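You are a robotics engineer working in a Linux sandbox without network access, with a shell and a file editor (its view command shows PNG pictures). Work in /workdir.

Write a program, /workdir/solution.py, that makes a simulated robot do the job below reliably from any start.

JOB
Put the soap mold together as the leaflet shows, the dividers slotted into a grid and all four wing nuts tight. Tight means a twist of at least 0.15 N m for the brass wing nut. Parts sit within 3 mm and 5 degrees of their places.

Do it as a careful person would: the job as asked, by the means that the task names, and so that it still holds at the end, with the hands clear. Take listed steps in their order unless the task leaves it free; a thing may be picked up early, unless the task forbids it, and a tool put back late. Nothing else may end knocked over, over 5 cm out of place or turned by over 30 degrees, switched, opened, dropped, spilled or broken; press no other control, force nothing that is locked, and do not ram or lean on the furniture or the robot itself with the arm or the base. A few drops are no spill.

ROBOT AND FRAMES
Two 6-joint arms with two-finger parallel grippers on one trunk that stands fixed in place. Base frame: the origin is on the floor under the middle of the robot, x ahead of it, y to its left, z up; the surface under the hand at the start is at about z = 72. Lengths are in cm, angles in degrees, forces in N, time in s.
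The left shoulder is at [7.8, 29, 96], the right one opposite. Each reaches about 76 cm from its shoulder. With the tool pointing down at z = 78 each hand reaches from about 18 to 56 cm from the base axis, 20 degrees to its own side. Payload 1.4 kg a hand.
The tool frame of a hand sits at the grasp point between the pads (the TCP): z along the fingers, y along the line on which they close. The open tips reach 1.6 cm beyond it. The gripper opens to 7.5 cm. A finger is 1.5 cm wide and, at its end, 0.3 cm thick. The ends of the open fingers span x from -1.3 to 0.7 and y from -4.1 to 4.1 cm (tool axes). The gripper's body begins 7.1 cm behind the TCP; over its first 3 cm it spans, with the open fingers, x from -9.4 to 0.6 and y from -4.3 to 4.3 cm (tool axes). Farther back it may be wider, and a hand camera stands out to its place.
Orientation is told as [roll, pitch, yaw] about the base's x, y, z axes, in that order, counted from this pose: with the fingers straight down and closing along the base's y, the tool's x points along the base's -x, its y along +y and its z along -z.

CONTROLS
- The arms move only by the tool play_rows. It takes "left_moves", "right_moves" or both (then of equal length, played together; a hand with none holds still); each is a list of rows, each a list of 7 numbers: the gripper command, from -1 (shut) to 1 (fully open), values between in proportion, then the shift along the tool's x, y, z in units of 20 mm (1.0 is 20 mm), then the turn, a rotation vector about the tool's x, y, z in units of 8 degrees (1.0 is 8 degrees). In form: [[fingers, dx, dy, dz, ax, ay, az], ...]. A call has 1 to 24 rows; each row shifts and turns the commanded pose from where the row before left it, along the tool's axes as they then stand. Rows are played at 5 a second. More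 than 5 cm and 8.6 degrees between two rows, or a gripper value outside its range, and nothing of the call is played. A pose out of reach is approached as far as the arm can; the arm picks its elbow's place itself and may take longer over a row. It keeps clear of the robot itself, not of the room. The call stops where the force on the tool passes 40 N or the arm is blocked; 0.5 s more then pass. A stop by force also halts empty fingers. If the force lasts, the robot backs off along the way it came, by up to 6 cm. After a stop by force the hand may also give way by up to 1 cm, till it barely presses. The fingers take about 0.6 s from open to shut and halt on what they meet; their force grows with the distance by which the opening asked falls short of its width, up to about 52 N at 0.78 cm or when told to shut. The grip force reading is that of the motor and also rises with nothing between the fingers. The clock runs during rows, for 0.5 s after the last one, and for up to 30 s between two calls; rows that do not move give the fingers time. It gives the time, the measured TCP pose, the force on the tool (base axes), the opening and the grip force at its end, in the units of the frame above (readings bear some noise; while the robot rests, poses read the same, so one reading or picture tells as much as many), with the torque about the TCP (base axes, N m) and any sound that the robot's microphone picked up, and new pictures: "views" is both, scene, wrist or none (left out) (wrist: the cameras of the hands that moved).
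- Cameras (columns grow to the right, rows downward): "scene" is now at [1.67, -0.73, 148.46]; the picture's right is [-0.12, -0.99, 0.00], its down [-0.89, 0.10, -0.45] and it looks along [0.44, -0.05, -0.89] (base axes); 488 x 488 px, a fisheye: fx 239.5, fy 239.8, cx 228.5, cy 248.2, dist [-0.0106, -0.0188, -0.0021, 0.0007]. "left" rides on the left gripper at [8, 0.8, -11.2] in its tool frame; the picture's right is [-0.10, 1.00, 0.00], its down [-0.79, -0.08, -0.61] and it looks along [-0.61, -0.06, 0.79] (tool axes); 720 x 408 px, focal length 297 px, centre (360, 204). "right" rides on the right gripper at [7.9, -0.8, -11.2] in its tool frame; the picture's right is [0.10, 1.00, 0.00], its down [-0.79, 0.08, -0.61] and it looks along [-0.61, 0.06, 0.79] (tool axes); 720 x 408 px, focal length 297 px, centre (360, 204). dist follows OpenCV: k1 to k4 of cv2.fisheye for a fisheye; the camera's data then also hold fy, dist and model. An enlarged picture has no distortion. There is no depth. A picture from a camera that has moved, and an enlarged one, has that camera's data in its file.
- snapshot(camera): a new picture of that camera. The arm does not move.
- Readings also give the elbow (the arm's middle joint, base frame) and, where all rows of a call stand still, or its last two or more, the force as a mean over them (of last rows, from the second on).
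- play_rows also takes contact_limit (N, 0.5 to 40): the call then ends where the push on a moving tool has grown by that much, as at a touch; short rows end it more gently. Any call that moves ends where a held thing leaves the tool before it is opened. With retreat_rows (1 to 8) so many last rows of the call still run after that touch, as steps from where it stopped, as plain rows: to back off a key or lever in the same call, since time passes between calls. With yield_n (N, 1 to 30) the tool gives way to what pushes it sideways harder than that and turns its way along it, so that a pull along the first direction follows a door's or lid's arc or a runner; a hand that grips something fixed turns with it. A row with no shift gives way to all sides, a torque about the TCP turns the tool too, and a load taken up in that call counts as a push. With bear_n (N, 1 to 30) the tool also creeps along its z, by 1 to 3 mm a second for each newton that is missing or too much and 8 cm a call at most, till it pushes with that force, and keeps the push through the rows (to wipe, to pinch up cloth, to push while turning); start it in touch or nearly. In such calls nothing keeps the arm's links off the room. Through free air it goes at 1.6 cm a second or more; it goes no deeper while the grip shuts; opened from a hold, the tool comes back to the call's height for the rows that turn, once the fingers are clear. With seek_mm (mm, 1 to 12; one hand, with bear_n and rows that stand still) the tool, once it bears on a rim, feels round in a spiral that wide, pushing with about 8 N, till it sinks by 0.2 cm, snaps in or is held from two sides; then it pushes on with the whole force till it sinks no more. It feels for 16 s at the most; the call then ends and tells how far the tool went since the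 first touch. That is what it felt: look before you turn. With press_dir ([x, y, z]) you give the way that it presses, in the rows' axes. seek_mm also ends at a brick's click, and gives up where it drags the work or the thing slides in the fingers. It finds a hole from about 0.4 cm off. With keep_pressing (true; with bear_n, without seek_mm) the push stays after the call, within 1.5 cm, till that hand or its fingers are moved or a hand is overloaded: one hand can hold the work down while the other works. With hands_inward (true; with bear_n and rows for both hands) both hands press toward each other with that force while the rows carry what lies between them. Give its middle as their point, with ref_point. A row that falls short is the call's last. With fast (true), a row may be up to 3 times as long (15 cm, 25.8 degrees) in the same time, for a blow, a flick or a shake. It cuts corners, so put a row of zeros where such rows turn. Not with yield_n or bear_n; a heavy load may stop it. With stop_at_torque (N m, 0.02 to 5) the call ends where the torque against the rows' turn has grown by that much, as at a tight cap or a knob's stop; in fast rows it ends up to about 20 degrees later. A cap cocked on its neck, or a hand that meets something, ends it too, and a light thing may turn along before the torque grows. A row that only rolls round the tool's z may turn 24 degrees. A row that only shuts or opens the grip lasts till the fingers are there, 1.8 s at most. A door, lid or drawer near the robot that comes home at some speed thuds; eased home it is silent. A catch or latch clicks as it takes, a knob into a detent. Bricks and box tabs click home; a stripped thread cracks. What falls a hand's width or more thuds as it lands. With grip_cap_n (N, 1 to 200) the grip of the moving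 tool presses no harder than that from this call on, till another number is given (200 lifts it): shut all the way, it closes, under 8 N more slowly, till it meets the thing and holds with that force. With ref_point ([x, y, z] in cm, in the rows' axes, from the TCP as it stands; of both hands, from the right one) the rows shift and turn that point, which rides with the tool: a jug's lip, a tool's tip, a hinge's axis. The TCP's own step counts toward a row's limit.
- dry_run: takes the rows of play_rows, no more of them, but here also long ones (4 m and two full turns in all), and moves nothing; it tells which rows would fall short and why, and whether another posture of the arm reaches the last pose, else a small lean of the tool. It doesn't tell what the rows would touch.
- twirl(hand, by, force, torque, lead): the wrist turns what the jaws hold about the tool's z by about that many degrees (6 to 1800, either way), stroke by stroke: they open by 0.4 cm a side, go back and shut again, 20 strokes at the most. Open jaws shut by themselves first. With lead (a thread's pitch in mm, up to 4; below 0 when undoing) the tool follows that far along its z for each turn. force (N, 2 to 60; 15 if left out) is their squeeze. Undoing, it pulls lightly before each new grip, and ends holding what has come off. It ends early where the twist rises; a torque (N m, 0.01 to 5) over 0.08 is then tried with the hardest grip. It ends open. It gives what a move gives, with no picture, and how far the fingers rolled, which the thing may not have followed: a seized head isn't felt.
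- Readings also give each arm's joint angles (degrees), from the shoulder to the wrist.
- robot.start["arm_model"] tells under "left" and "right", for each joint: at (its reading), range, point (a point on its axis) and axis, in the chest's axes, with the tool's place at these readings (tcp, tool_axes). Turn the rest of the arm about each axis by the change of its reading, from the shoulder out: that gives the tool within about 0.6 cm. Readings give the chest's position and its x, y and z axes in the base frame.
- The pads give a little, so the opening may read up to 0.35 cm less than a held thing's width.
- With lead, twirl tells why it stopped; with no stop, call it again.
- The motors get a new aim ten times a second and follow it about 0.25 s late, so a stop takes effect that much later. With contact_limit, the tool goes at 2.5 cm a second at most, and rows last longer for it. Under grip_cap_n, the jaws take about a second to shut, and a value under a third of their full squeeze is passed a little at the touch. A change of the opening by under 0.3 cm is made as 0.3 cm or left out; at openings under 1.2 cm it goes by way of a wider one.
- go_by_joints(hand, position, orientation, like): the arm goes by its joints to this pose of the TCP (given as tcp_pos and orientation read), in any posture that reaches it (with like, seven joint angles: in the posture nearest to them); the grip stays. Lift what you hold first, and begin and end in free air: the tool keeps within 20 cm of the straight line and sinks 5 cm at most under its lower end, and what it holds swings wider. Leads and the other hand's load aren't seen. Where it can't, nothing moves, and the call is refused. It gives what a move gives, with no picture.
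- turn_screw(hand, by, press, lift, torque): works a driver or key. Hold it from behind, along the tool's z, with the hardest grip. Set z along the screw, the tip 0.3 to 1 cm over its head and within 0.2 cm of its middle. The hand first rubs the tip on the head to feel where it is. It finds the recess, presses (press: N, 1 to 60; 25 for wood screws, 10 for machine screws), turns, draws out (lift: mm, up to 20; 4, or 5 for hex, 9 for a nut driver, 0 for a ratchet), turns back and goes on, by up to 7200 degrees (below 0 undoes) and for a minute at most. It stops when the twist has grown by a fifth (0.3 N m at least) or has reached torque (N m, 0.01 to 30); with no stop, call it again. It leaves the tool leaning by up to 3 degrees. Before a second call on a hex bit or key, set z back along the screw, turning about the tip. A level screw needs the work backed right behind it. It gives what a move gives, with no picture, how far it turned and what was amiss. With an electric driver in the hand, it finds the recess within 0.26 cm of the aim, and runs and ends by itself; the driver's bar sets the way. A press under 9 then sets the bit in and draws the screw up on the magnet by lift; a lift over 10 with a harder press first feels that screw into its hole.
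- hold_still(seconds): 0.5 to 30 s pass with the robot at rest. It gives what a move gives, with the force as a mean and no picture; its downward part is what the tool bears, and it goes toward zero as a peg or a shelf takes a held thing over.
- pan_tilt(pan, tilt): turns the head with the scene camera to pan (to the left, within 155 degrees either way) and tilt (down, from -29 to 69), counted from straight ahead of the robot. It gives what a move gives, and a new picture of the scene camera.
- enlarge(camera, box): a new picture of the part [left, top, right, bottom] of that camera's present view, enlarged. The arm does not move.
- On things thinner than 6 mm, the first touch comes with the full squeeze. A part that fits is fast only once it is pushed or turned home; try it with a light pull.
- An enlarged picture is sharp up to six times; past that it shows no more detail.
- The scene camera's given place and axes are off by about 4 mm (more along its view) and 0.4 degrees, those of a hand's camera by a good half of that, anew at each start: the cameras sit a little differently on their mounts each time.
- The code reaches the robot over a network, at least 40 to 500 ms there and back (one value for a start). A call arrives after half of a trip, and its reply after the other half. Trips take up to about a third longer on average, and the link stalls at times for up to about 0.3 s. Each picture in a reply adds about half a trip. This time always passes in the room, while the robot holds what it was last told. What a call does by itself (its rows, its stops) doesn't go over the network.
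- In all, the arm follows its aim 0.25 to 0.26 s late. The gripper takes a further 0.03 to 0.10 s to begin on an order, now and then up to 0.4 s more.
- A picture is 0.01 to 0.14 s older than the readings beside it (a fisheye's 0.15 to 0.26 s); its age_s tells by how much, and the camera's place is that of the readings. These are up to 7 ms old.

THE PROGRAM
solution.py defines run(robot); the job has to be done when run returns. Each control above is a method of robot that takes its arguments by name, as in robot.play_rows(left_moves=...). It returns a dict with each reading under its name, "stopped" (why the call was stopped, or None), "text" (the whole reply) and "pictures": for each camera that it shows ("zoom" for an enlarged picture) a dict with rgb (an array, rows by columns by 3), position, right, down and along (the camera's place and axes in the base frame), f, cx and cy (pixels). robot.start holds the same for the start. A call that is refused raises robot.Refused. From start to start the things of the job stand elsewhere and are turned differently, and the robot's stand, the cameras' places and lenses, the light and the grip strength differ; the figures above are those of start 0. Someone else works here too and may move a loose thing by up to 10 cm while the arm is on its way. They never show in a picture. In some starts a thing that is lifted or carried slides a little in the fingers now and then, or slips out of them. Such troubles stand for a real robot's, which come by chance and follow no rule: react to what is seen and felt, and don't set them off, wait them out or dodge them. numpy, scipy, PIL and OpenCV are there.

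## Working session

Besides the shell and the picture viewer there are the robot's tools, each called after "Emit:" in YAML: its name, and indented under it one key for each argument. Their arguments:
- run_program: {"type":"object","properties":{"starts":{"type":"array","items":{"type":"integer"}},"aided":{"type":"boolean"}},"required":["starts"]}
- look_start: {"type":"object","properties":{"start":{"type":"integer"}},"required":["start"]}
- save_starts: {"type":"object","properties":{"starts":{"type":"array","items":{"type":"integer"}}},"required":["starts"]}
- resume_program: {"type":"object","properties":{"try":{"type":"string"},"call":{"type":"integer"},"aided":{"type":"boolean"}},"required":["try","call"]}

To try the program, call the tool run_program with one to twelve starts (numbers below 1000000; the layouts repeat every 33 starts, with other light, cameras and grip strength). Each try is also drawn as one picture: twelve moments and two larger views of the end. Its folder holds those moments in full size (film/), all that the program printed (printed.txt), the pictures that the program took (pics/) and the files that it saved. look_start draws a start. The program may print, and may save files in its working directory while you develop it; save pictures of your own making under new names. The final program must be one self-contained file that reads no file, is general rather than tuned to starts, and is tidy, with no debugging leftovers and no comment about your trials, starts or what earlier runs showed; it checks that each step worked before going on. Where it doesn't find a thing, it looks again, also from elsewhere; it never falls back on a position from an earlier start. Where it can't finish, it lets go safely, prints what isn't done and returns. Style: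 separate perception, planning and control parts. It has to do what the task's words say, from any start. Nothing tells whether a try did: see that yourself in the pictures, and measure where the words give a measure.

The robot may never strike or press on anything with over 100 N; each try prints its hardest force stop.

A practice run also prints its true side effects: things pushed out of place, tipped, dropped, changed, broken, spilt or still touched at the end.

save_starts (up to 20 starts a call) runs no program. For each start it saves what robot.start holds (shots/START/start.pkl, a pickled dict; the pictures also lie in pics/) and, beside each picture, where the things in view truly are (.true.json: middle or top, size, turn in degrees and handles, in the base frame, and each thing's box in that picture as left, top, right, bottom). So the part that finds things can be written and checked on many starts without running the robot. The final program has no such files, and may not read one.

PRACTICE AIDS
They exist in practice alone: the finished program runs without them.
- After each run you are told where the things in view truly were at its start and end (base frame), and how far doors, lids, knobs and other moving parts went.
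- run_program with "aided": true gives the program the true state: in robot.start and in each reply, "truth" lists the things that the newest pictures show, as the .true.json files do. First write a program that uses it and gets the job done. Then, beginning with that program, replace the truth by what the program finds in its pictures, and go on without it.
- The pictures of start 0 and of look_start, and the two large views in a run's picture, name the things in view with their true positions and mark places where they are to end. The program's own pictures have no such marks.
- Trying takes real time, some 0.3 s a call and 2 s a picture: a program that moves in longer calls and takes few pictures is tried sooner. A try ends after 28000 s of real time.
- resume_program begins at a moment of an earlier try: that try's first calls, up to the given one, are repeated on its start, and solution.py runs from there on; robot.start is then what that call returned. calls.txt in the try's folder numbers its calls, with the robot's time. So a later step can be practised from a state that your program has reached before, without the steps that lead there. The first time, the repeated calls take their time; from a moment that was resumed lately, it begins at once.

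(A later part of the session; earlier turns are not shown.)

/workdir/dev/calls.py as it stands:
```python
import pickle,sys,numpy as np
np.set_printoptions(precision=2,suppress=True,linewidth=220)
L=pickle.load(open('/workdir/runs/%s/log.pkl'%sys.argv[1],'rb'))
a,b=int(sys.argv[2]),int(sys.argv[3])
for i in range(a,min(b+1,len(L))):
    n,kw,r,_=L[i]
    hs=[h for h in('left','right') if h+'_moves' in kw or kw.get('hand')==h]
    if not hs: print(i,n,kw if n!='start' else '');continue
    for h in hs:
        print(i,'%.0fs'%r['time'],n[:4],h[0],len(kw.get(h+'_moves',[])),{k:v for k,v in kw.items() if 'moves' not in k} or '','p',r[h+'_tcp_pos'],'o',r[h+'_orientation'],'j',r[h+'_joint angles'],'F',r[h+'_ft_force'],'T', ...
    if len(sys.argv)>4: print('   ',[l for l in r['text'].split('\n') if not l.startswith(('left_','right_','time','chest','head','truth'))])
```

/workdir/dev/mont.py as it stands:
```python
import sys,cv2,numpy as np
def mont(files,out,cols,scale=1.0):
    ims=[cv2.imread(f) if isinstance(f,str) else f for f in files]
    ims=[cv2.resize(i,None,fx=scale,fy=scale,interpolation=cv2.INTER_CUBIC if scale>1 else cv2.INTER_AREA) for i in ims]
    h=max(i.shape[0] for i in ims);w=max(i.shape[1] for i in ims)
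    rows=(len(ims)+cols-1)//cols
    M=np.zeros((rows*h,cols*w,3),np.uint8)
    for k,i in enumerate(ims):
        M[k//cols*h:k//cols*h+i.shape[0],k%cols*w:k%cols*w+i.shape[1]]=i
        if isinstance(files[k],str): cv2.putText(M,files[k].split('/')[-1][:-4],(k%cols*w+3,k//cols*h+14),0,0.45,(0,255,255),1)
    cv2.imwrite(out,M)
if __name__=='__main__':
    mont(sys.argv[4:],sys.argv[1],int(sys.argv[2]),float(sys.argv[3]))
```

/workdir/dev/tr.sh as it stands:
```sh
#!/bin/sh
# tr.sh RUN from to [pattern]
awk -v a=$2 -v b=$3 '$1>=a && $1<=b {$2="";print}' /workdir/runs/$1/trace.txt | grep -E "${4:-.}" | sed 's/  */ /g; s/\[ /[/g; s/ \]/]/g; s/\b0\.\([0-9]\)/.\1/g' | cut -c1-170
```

```bash
cd /workdir; sh dev/tr.sh 036_start3 243 270 | cut -c1-150; python3 dev/calls.py 036_start3 252 259 | cut -c1-250 | sed 's/ j \[[^]]*\]//; s/ T \[[^]]*\]//'; echo; sh dev/tr.sh 036_start13 118 150 | cut -c1-150;  python3 dev/calls.py 036_start13 132 138 | cut -c1-250 | sed 's/ j \[[^]]*\]//; s/ T \[[^]]*\]//'
```

```text
246 tap [0. 0.] True [-.09 .09 .18 -.09 .12 .22] [.06 -.02 -.25 .06 0. -.1] [-.02 .04 -.41 -.02 .05 -.25] [-.13 .16 -1.05 -.13 .21 -.86] err [-0. .21 
247 home 0 [-.06 .02 .17 -.06 .07 .24] [-2.9, 1.1, 5.3] err [-.01 .06 .11] t1
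251 seen .59 [-.06 -0. -.14 0.] .04
251 FITTED short wall ([36.2, 13.2, 76.9], -2.0, 0)
251 plan short wall 4.66 [62.38 -32.34 74.5]
254 inspect .77
254 take right short wall [-.01 -0. 0. 0. 0. .08] skew [-1.19 -9.93 0.]
255 down [-.02 -.31 -.26] [.31 -.02 -.32 -.07]
256 shut 1.35 [-.03 -.29 -.23]
258 held .45 [.06 -.04 .25 .08 .12 -.02] ([61.6, -32.2, 76.2], 83.0, 10)
259 TROUBLE the short wall has slipped out of the fingers
266 lost [('short wall', .0)] []
266 found 0 short wall [64.6 -31.84 74.5] 1.0
266 plan short wall 4.77 [64.6 -31.84 74.5]
269 inspect .2
269 TROUBLE the short wall is not where it was
252 457s play l 22  p [14.16, 55.49, 96.75] o [0.0, 0.6, 60.0] F [1.4, 2.5, -0.3] w 2.52 0.1 
253 463s play r 24  p [61.5, -32.21, 80.23] o [-13.9, -0.1, 86.9] F [2.0, -0.3, 0.9] w 3.88 0.1 
254 snapshot {'camera': 'right'}
255 465s play r 5  p [62.24, -32.23, 76.71] o [-13.9, -0.4, 86.4] F [4.2, 0.1, 1.0] w 3.88 0.0 
256 466s play r 1 {'grip_cap_n': 200} p [62.21, -32.21, 76.66] o [-13.8, -0.4, 86.4] F [0.0, -0.3, 0.5] w 1.35 51.1 
257 468s play r 3  p [61.9, -32.21, 78.44] o [-13.4, -0.3, 86.5] F [9.0, -0.1, -3.0] w 1.35 51.4 
258 snapshot {'camera': 'right'}
259 470s play r 23  p [61.76, -32.19, 85.19] o [-13.7, -0.3, 86.5] F [0.5, 0.1, -2.0] w 0.0 39.6 stopped in row 5 (right hand): the held thing left the tool; the commanded pose is now t

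119 seen .74 [.03 .11 -0. -0.] .02
119 FITTED long wall ([45.1, .5, 76.9], -92.0, 0)
119 plan long wall 2.26 [53.73 18.03 74.5]
121 inspect .83
121 take left long wall [0. .06 0. 0. 0. .05] skew [0. 0. 0.]
122 down [-.26 -.14 -.12] [.12 -.25 -.63 .03]
123 shut 2.17 [-.16 -.04 .08]
125 held .85 [.16 .02 -.2 -.05 -.58 -.37] ([53.7, 17.9, 75.6], -1.0, 1)
128 touch .51 .54 [-7.2, .0, 26.9]
128 set [-.11 .02 .54 -.55 .71 .01]
131 inspect .88
131 lies [.12 .07 0. 0. 0. .16]
131 true ([27.2, 32.0, 74.5], 120.0, 2)
131 plan long wall .0 [27. 32.08 74.5]
134 inspect .85
134 take left long wall [-.12 .06 0. 0. 0. .06] skew [0. 0. 0.]
135 down [.04 .17 -.12] [.12 .28 -.1 -.04]
136 shut 2.17 [.05 .06 -.12]
138 TROUBLE the long wall has slipped out of the fingers
145 lost [('long wall', .0)] []
145 found 0 long wall [23.67 29.61 74.5] 1.0
145 plan long wall 2.27 [23.67 29.61 74.5]
148 inspect .12
148 TROUBLE the long wall is not where it was
132 277s play l 24  p [25.9, 31.79, 81.38] o [0.5, -4.1, -39.3] F [-1.7, -0.4, -1.1] w 4.17 0.1 
133 278s play l 4  p [27.13, 32.13, 79.67] o [1.8, -4.0, -58.2] F [0.1, -0.1, 2.5] w 4.17 0.1 
134 snapshot {'camera': 'left'}
135 280s play l 5  p [27.0, 32.35, 76.23] o [2.3, -2.6, -57.8] F [-0.1, 1.2, 2.3] w 4.17 0.1 
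136 281s play l 1 {'grip_cap_n': 200} p [26.83, 32.27, 76.23] o [1.9, -2.5, -57.8] F [-1.3, 0.9, 3.3] w 2.17 51.1 
137 283s play l 3  p [27.12, 32.24, 78.27] o [2.0, -2.5, -57.8] F [0.0, 0.3, -4.4] w 2.17 51.1 
138 284s play l 18  p [27.1, 31.95, 84.32] o [2.2, -2.6, -57.8] F [0.5, 0.8, -2.2] w 0.0 39.3 stopped in row 5 (left hand): the held thing left the tool; the commanded pose is now t
```

```bash
cd /workdir; cat > /tmp/g.py <<'E'
import glob,pickle,collections,numpy as np
for f in sorted(glob.glob('/workdir/runs/*/log.pkl')):
    try: L=pickle.load(open(f,'rb'))
    except Exception as e: continue
    for i,x in enumerate(L):
        r=x[2]
        if isinstance(r,dict) and 'left the tool' in str(r.get('stopped')):
            h='left' if 'left hand' in r['stopped'] else 'right'
            j=max(k for k in range(i) if L[k][1].get('grip_cap_n') or k==0)
            n=sum(1 for k in range(i) if L[k][1].get('grip_cap_n'))
            print(f.split('/')[3],i,r['stopped'][:18],r[h+'_tcp_pos'],'grip#',n,'at',j,L[j][2].get(h+'_tcp_pos'),L[j][2].get(h+'_grip_width'),'dt %.1f'%(r['time']-L[j][2]['time']),'t',r['time'])
E
python3 /tmp/g.py; for r in 036_start3 036_start13; do ls runs/$r; done | tr '\n' ' ' | cut -c1-600; sh dev/tr.sh 036_start8 1170 1215 "catch|seen|TROU|lost|found|home" | cut -c1-150
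```

```text
017_start0 58 stopped in row 3 ( [40.3, -7.33, 74.92] grip# 3 at 57 [40.46, -7.08, 73.83] 3.17 dt 1.6 t 120.6
018_start0 65 stopped in row 2 ( [23.57, 19.33, 73.5] grip# 3 at 58 [34.84, -20.47, 74.14] 3.24 dt 14.1 t 150.2
020_start11 77 stopped in row 18  [29.67, -11.6, 79.03] grip# 7 at 76 [46.37, -8.55, 79.32] 0.59 dt 5.0 t 164.5
025_start3 61 stopped in row 2 ( [31.22, 5.01, 74.24] grip# 3 at 60 [31.22, 4.85, 73.28] 1.15 dt 1.4 t 136.3
027_start7 108 stopped in row 1 ( [37.13, -2.23, 75.24] grip# 5 at 107 [36.85, -1.69, 74.4] 1.07 dt 0.7 t 215.4
036_start13 138 stopped in row 5 ( [27.1, 31.95, 84.32] grip# 7 at 136 [26.83, 32.27, 76.23] 2.17 dt 2.7 t 284.1
036_start3 259 stopped in row 5 ( [61.76, -32.19, 85.19] grip# 10 at 256 [62.21, -32.21, 76.66] 1.35 dt 3.3 t 469.5
calls.txt film film.png log.pkl look_0016_0.jpg look_0020_0.jpg look_0026_0.jpg look_0030_0.jpg look_0030_1.jpg look_0033_0.jpg look_0033_1.jpg look_0039_0.jpg look_0039_1.jpg look_0048_0.jpg look_0048_1.jpg look_0053_0.jpg look_0053_1.jpg look_0059_0.jpg look_0059_1.jpg look_0066_0.jpg look_0066_1.jpg look_0076_0.jpg look_0076_1.jpg look_0081_0.jpg look_0081_1.jpg look_0086_0.jpg look_0086_1.jpg look_0091_0.jpg look_0091_1.jpg look_0099_0.jpg look_0099_1.jpg look_0103_0.jpg look_0105_0.jpg look_0116_0.jpg look_0116_1.jpg look_0119_0.jpg look_0125_0.jpg look_0125_1.jpg look_0154_0.jpg look_015
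1194 catch False .64 .44 err [.13 .06 -.07] t0
1200 seen .08 [-.26 0. 0. 3.28] .02
1200 TROUBLE the nut has not stayed in the mold
1205 lost [('nut', .13)] []
```

```bash
cd /workdir; cat > /tmp/g.py <<'E'
import pickle,numpy as np
L=pickle.load(open('/workdir/runs/036_start5/log.pkl','rb'))
print(L[0][2]['truth'][2])
last=None
for i,x in enumerate(L[:475]):
    T=[(t['centre'],t['yaw']) for t in x[2].get('truth',[]) if 'bar' in t['name'] and t['centre'][1]>5]
    if T and T!=last: print(i,T);last=T
E
python3 /tmp/g.py | head -20; python3 - <<'E'
import pickle,glob
for f in ('0013','0111','0430','0460'):
    st=pickle.load(open(glob.glob('/workdir/runs/036_start5/state_%s*'%f)[0],'rb'))
    print(f,[p[:3,3].round(1).tolist() for k,p in st['things'] if k=='bar'])
E
```

```text
{'name': 'dark clamp bar', 'centre': [46.8, -53.9, 72.6], 'size': [19.8, 2.0, 1.2], 'yaw': -17.0, 'tilt': 0, 'foot_top_z': [72.0, 73.2]}
0 [([45.9, 37.8, 72.6], 8.0)]
52 [([41.3, 35.9, 72.6], 8.0)]
465 [([41.2, 35.9, 72.6], 8.0)]
466 [([41.3, 36.0, 74.5], 8.0)]
0013 [[46.6, -53.9, 72.6], [45.2, 37.8, 72.6]]
0111 [[46.5, -54.0, 72.6], [45.4, 37.4, 72.6]]
0430 [[46.5, -54.1, 72.6], [45.4, 36.8, 72.6]]
0460 [[34.2, -18.1, 80.0], [45.4, 36.8, 72.6]]
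```

```bash
cd /workdir; grep -h catch runs/03[3-6]_start*/trace.txt | awk '{printf "%s/%s/%s ",substr($4,1,1),$5,$6}'; echo; sh dev/tr.sh 036_start4 880 900 | cut -c1-150;  python3 dev/calls.py 036_start4 893 897 | cut -c1-250 | sed 's/ j \[[^]]*\]//; s/ T \[[^]]*\]//'; sh dev/tr.sh 036_start6 1250 1270 | cut -c1-150; python3 dev/calls.py 036_start6 1262 1266 | cut -c1-250 | sed 's/ j \[[^]]*\]//; s/ T \[[^]]*\]//'; python3 dev/calls.py 036_start2 84 84 | cut -c1-450;  sh dev/tr.sh 036_start2 70 90 | cut -c1-150; sh dev/tr.sh 036_start14 78 95 | cut -c1-150
```

```text
F/0.36/0.05 F/0.56/0.15 F/0.3/0.03 F/0.36/0.09 F/0.66/0.07 F/0.31/0.03 F/0.51/0.02 F/0.31/0.06 F/0.36/0.01 F/0.41/0.95 F/0.14/0.09 F/0.41/0.12 F/0.49/0.03 F/0.4/0.07 F/0.59/0.05 F/0.36/0.02 F/0.39/0.03 F/0.36/0.05 F/0.6/0.08 F/0.74/0.54 F/0.64/0.44 
897 TROUBLE the fingers did not close well on the nut in the mold
893 1478s play r 1  p [44.26, -0.13, 82.58] o [0.7, -16.6, 133.1] F [-2.3, -2.0, -1.4] w 4.56 0.0 
894 1478s play r 1  p [44.2, 0.19, 82.77] o [0.3, -17.7, 133.6] F [-6.4, -4.8, -0.5] w 4.56 0.1 
895 1479s play r 1  p [44.63, 0.32, 83.34] o [-0.5, -17.6, 133.4] F [-4.6, -3.8, -0.3] w 4.56 0.1 
896 1481s play r 1  p [44.59, 0.11, 83.75] o [-0.3, -17.2, 132.8] F [2.9, 1.1, 2.2] w 0.24 59.9 
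897 1482s play r 1  p [44.79, 0.29, 83.74] o [-0.9, -17.2, 133.0] F [2.3, 1.7, 1.6] w 2.71 0.1 
1254 stroke 0 21 1 True [80.6, 82.5]
1258 seen .36 [-.14 0. 0. 25.24] .01
1258 TIGHT ([47.4, -10.7, 81.5], -68.0, 0)
1263 seen .5 [-.03 0. 0. 20.23] .0
1266 TROUBLE the fingers did not close well on the nut in the mold
1262 snapshot {'camera': 'left'}
1263 enlarge {'camera': 'left', 'box': [250, 77, 469, 201]}
1264 1916s play l 3  p [47.12, 11.91, 82.19] o [1.4, -16.9, 46.0] F [3.4, -1.5, 1.6] w 4.58 0.1 
1265 1917s play l 1  p [48.04, 12.86, 82.34] o [1.2, -19.6, 46.7] F [-1.5, 3.5, 1.4] w 0.24 50.9 
1266 1918s play l 1  p [47.6, 12.22, 82.18] o [1.0, -18.5, 46.3] F [-1.1, 0.9, 1.2] w 2.66 1.0 
84 200s play l 7  p [30.54, 35.49, 75.75] o [57.0, 0.9, 17.6] j [11.0, 54.8, 0.0, 103.7, 58.4, 137.0, 44.6] F [0.8, 0.1, 0.2] T [-0.01, -0.01, 0.03] w 1.62 0.1 stopped in row 4 (left hand): the arm was blocked; the commanded pose is now the measured one
70 inspect .48
70 take left nut [-.12 .13 .01 15.33 -14.28 -2.33] skew [0. 0. 0.]
74 down [-.05 -.14 .04] [-.06 .02 -.33 -.13]
75 shut .92 [-.05 -.13 .04]
78 held .52 [.41 .06 -0. .85 -1.63 -15.86] ([46.2, 10.5, 74.7], 48.0, 90)
82 touch .6 1.22 [-4.6, 1.6, 12.2]
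82 set [.38 -.15 1.22 -.28 -.17 .28]
84 TROUBLE the left arm was stopped: stopped in row 4 (left hand): the arm was blocked; the commanded pose is now the measured one
80 touch .6 -.05 [-2.4, -1.2, 4.6]
80 set [.31 -.2 -.05 -.49 -1. -0.]
85 inspect .44
85 lies [.82 -.2 0. 0. 0. -3.96]
85 true ([48.8, -40.4, 73.0], 77.0, 0)
93 TROUBLE a path leaves the arm's reach
94 FURTHER a path leaves the arm's reach
```

```bash
cd /workdir; cat > /tmp/g.py <<'E'
import re,glob,numpy as np
np.set_printoptions(precision=2,suppress=True)
allv={}
for d in sorted(glob.glob('/workdir/runs/036_*')):
    first=False;prev=None
    for l in open(d+'/trace.txt'):
        w=l.split()
        if len(w)<4: continue
        if w[2]=='take': kind=w[4];first=True;prev=np.zeros(3);skew='skew [0. 0. 0.]' not in l
        if w[2]=='align':
            A=[np.array(x.split(),float) for x in re.findall(r'\[([^\]]*)\]',l)]
            h=A[1];ch=h-prev
            if first and len(A)>2: allv.setdefault(kind,[]).append(np.r_[h,A[2]])
            if max(abs(ch[:2]))>.33 or abs(ch[2])>2.5: print(d[-7:],w[0],kind,first,w[3],h,A[2:] , l.split()[-2])
            first=False;prev=h
for k,v in allv.items(): v=np.array(v);print(k,len(v),np.median(v,0),1.48*np.median(abs(v-np.median(v,0)),0))
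E
python3 /tmp/g.py
```

```text
_start1 122 long True 0.91 [-0.21 -0.48  0.41] [array([-0.02, -0.06,  0.14])] t1
_start1 1372 nut False 0.45 [-0.01  0.   -0.64] [array([-0.21, -0.3 ,  0.34])] t1
start12 944 short True 0.79 [-0.07 -0.56  3.3 ] [array([-0.16,  0.04,  0.18])] t4
start14 124 long True 0.78 [-0.   -0.5  -0.27] [array([-0.06,  0.09, -0.04])] t1
_start2 391 white True 0.58 [-0.04  0.34  0.56] [array([ 0.05, -0.05,  0.04])] t1
_start2 571 white False 0.56 [ 0.   -0.03  0.18] [array([-0.  , -0.04,  0.05])] t0
_start3 202 long True 0.9 [ 0.1  -0.36 -0.4 ] [array([-0.03,  0.03,  0.07])] t1
_start5 648 bar False 0.48 [-0.04 -0.02  0.7 ] [array([ 4.54, -0.16, -0.03])] t2
_start5 841 bar True 0.54 [-0.05 -0.57 -6.47] [array([ 4.4 , -0.19,  0.24])] t9
_start5 1024 bar False 0.42 [-0.02 -0.02  0.47] [array([ 3.98, -0.25, -0.1 ])] t2
_start5 1086 bar False 0.47 [-0.03  0.07  3.82] [array([ 3.75, -0.09, -0.34])] t2
_start5 1233 bar True 0.43 [-0.19 -0.32 -6.26] [array([ 3.4 , -0.14,  0.44])] t13
_start5 1236 bar False 0.48 [-0.16 -0.3  -9.14] [array([ 3.49, -0.21, -0.07])] t6
_start5 1437 bar False 0.43 [-0.25 -0.08 -0.28] [array([ 2.51, -0.12, -0.33])] t3
_start6 177 short True 0.75 [ 0.04 -0.45  0.8 ] [array([ 0.  , -0.02,  0.02])] t1
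_start6 371 white False 0.62 [ 0.01 -0.37  0.25] [array([-0.08, -0.05,  0.13])] t1
_start8 353 green False 0.43 [-0.06 -0.18  0.18] [array([0.  , 0.05, 0.29])] t0
_start8 936 nut False 0.47 [0.04 0.03 1.34] [array([-0.18, -0.32,  0.2 ])] t2
long 24 [ 0.06 -0.04 -0.01 -0.02  0.01  0.  ] [0.11 0.1  0.39 0.05 0.07 0.07]
short 22 [ 0.03  0.04 -0.02 -0.01  0.01  0.06] [0.08 0.12 0.23 0.11 0.05 0.06]
white 19 [-0.04  0.18  0.19  0.02  0.   -0.03] [0.06 0.12 0.46 0.06 0.06 0.09]
green 35 [ 0.    0.09  0.35  0.05  0.   -0.03] [0.09 0.07 0.22 0.09 0.04 0.09]
bar 16 [-0.01  0.03 -0.03  0.11 -0.07 -0.1 ] [0.14 0.13 0.4  0.07 0.14 0.14]
nut 17 [-0.03  0.02 -0.01  0.    0.03 -0.06] [0.04 0.03 0.53 0.12 0.13 0.12]
```

```bash
cd /workdir; sh dev/tr.sh 036_start2 225 390 "plan|take|lies|true|FITTED|inspect" | cut -c1-120
```

```text
235 inspect .63
235 lies [0. .13 0. 0. 0. -.53]
235 true ([29.8, -31.8, 74.5], -61.0, 0)
235 plan long wall .0 [30.23 -31.18 74.5]
239 inspect .81
239 take right long wall [.08 .08 0. 0. 0. .03] skew [0. 0. 0.]
258 FITTED long wall ([27.7, -1.9, 76.9], 90.0, 0)
258 plan short wall 3.65 [68.95 -30.74 74.5]
262 inspect .48
262 take right short wall [.16 -.11 0. 0. 0. -.02] skew [0. 0. 0.]
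273 inspect .39
273 lies [-.09 -.16 0. 0. 0. 179.13]
273 true ([41.6, -47.0, 74.5], 99.0, 0)
273 plan short wall .35 [42.14 -46.3 74.5]
275 inspect .58
275 take right short wall [.05 .04 0. -0. -0. -179.57] skew [0. 0. 0.]
275 plan short wall .0 [42.19 -46.26 74.5]
277 inspect .54
277 take right short wall [-.01 .16 0. 0. 0. 179.85] skew [0. 0. 0.]
277 plan short wall .35 [42.18 -46.11 74.5]
279 inspect .43
279 take right short wall [.02 -.14 0. 0. 0. .12] skew [0. 0. 0.]
305 FITTED short wall ([36.2, 9.4, 76.9], 180.0, 0)
305 plan short wall 7.55 [73.93 -4.47 74.5]
308 inspect .71
308 take right short wall [-.01 0. 0. 0. 0. -.26] skew [-3.94 -39.81 0.]
320 inspect .49
320 lies [.02 .06 0. 0. 0. 179.73]
320 true ([35.5, -34.5, 74.5], 59.0, 0)
320 plan short wall .0 [35.96 -33.8 74.5]
322 inspect .53
322 take right short wall [.04 -.03 0. 0. 0. 179.92] skew [0. 0. 0.]
322 plan short wall .0 [36. -33.83 74.5]
325 inspect .5
325 take right short wall [.05 .05 0. 0. 0. .01] skew [0. 0. 0.]
382 FITTED short wall ([36.0, -13.2, 76.9], 180.0, 0)
382 plan white divider .06 [54.49 33.71 75.]
385 inspect .45
385 take left white divider [.03 .06 0. 0. 0. -.04] skew [0. 0. 0.]
```

```bash
cd /workdir; python3 dev/mont.py /tmp/o.png 2 1 runs/036_start2/look_0275_0.jpg runs/036_start2/look_0279_0.jpg
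```

```text
(no output)
```

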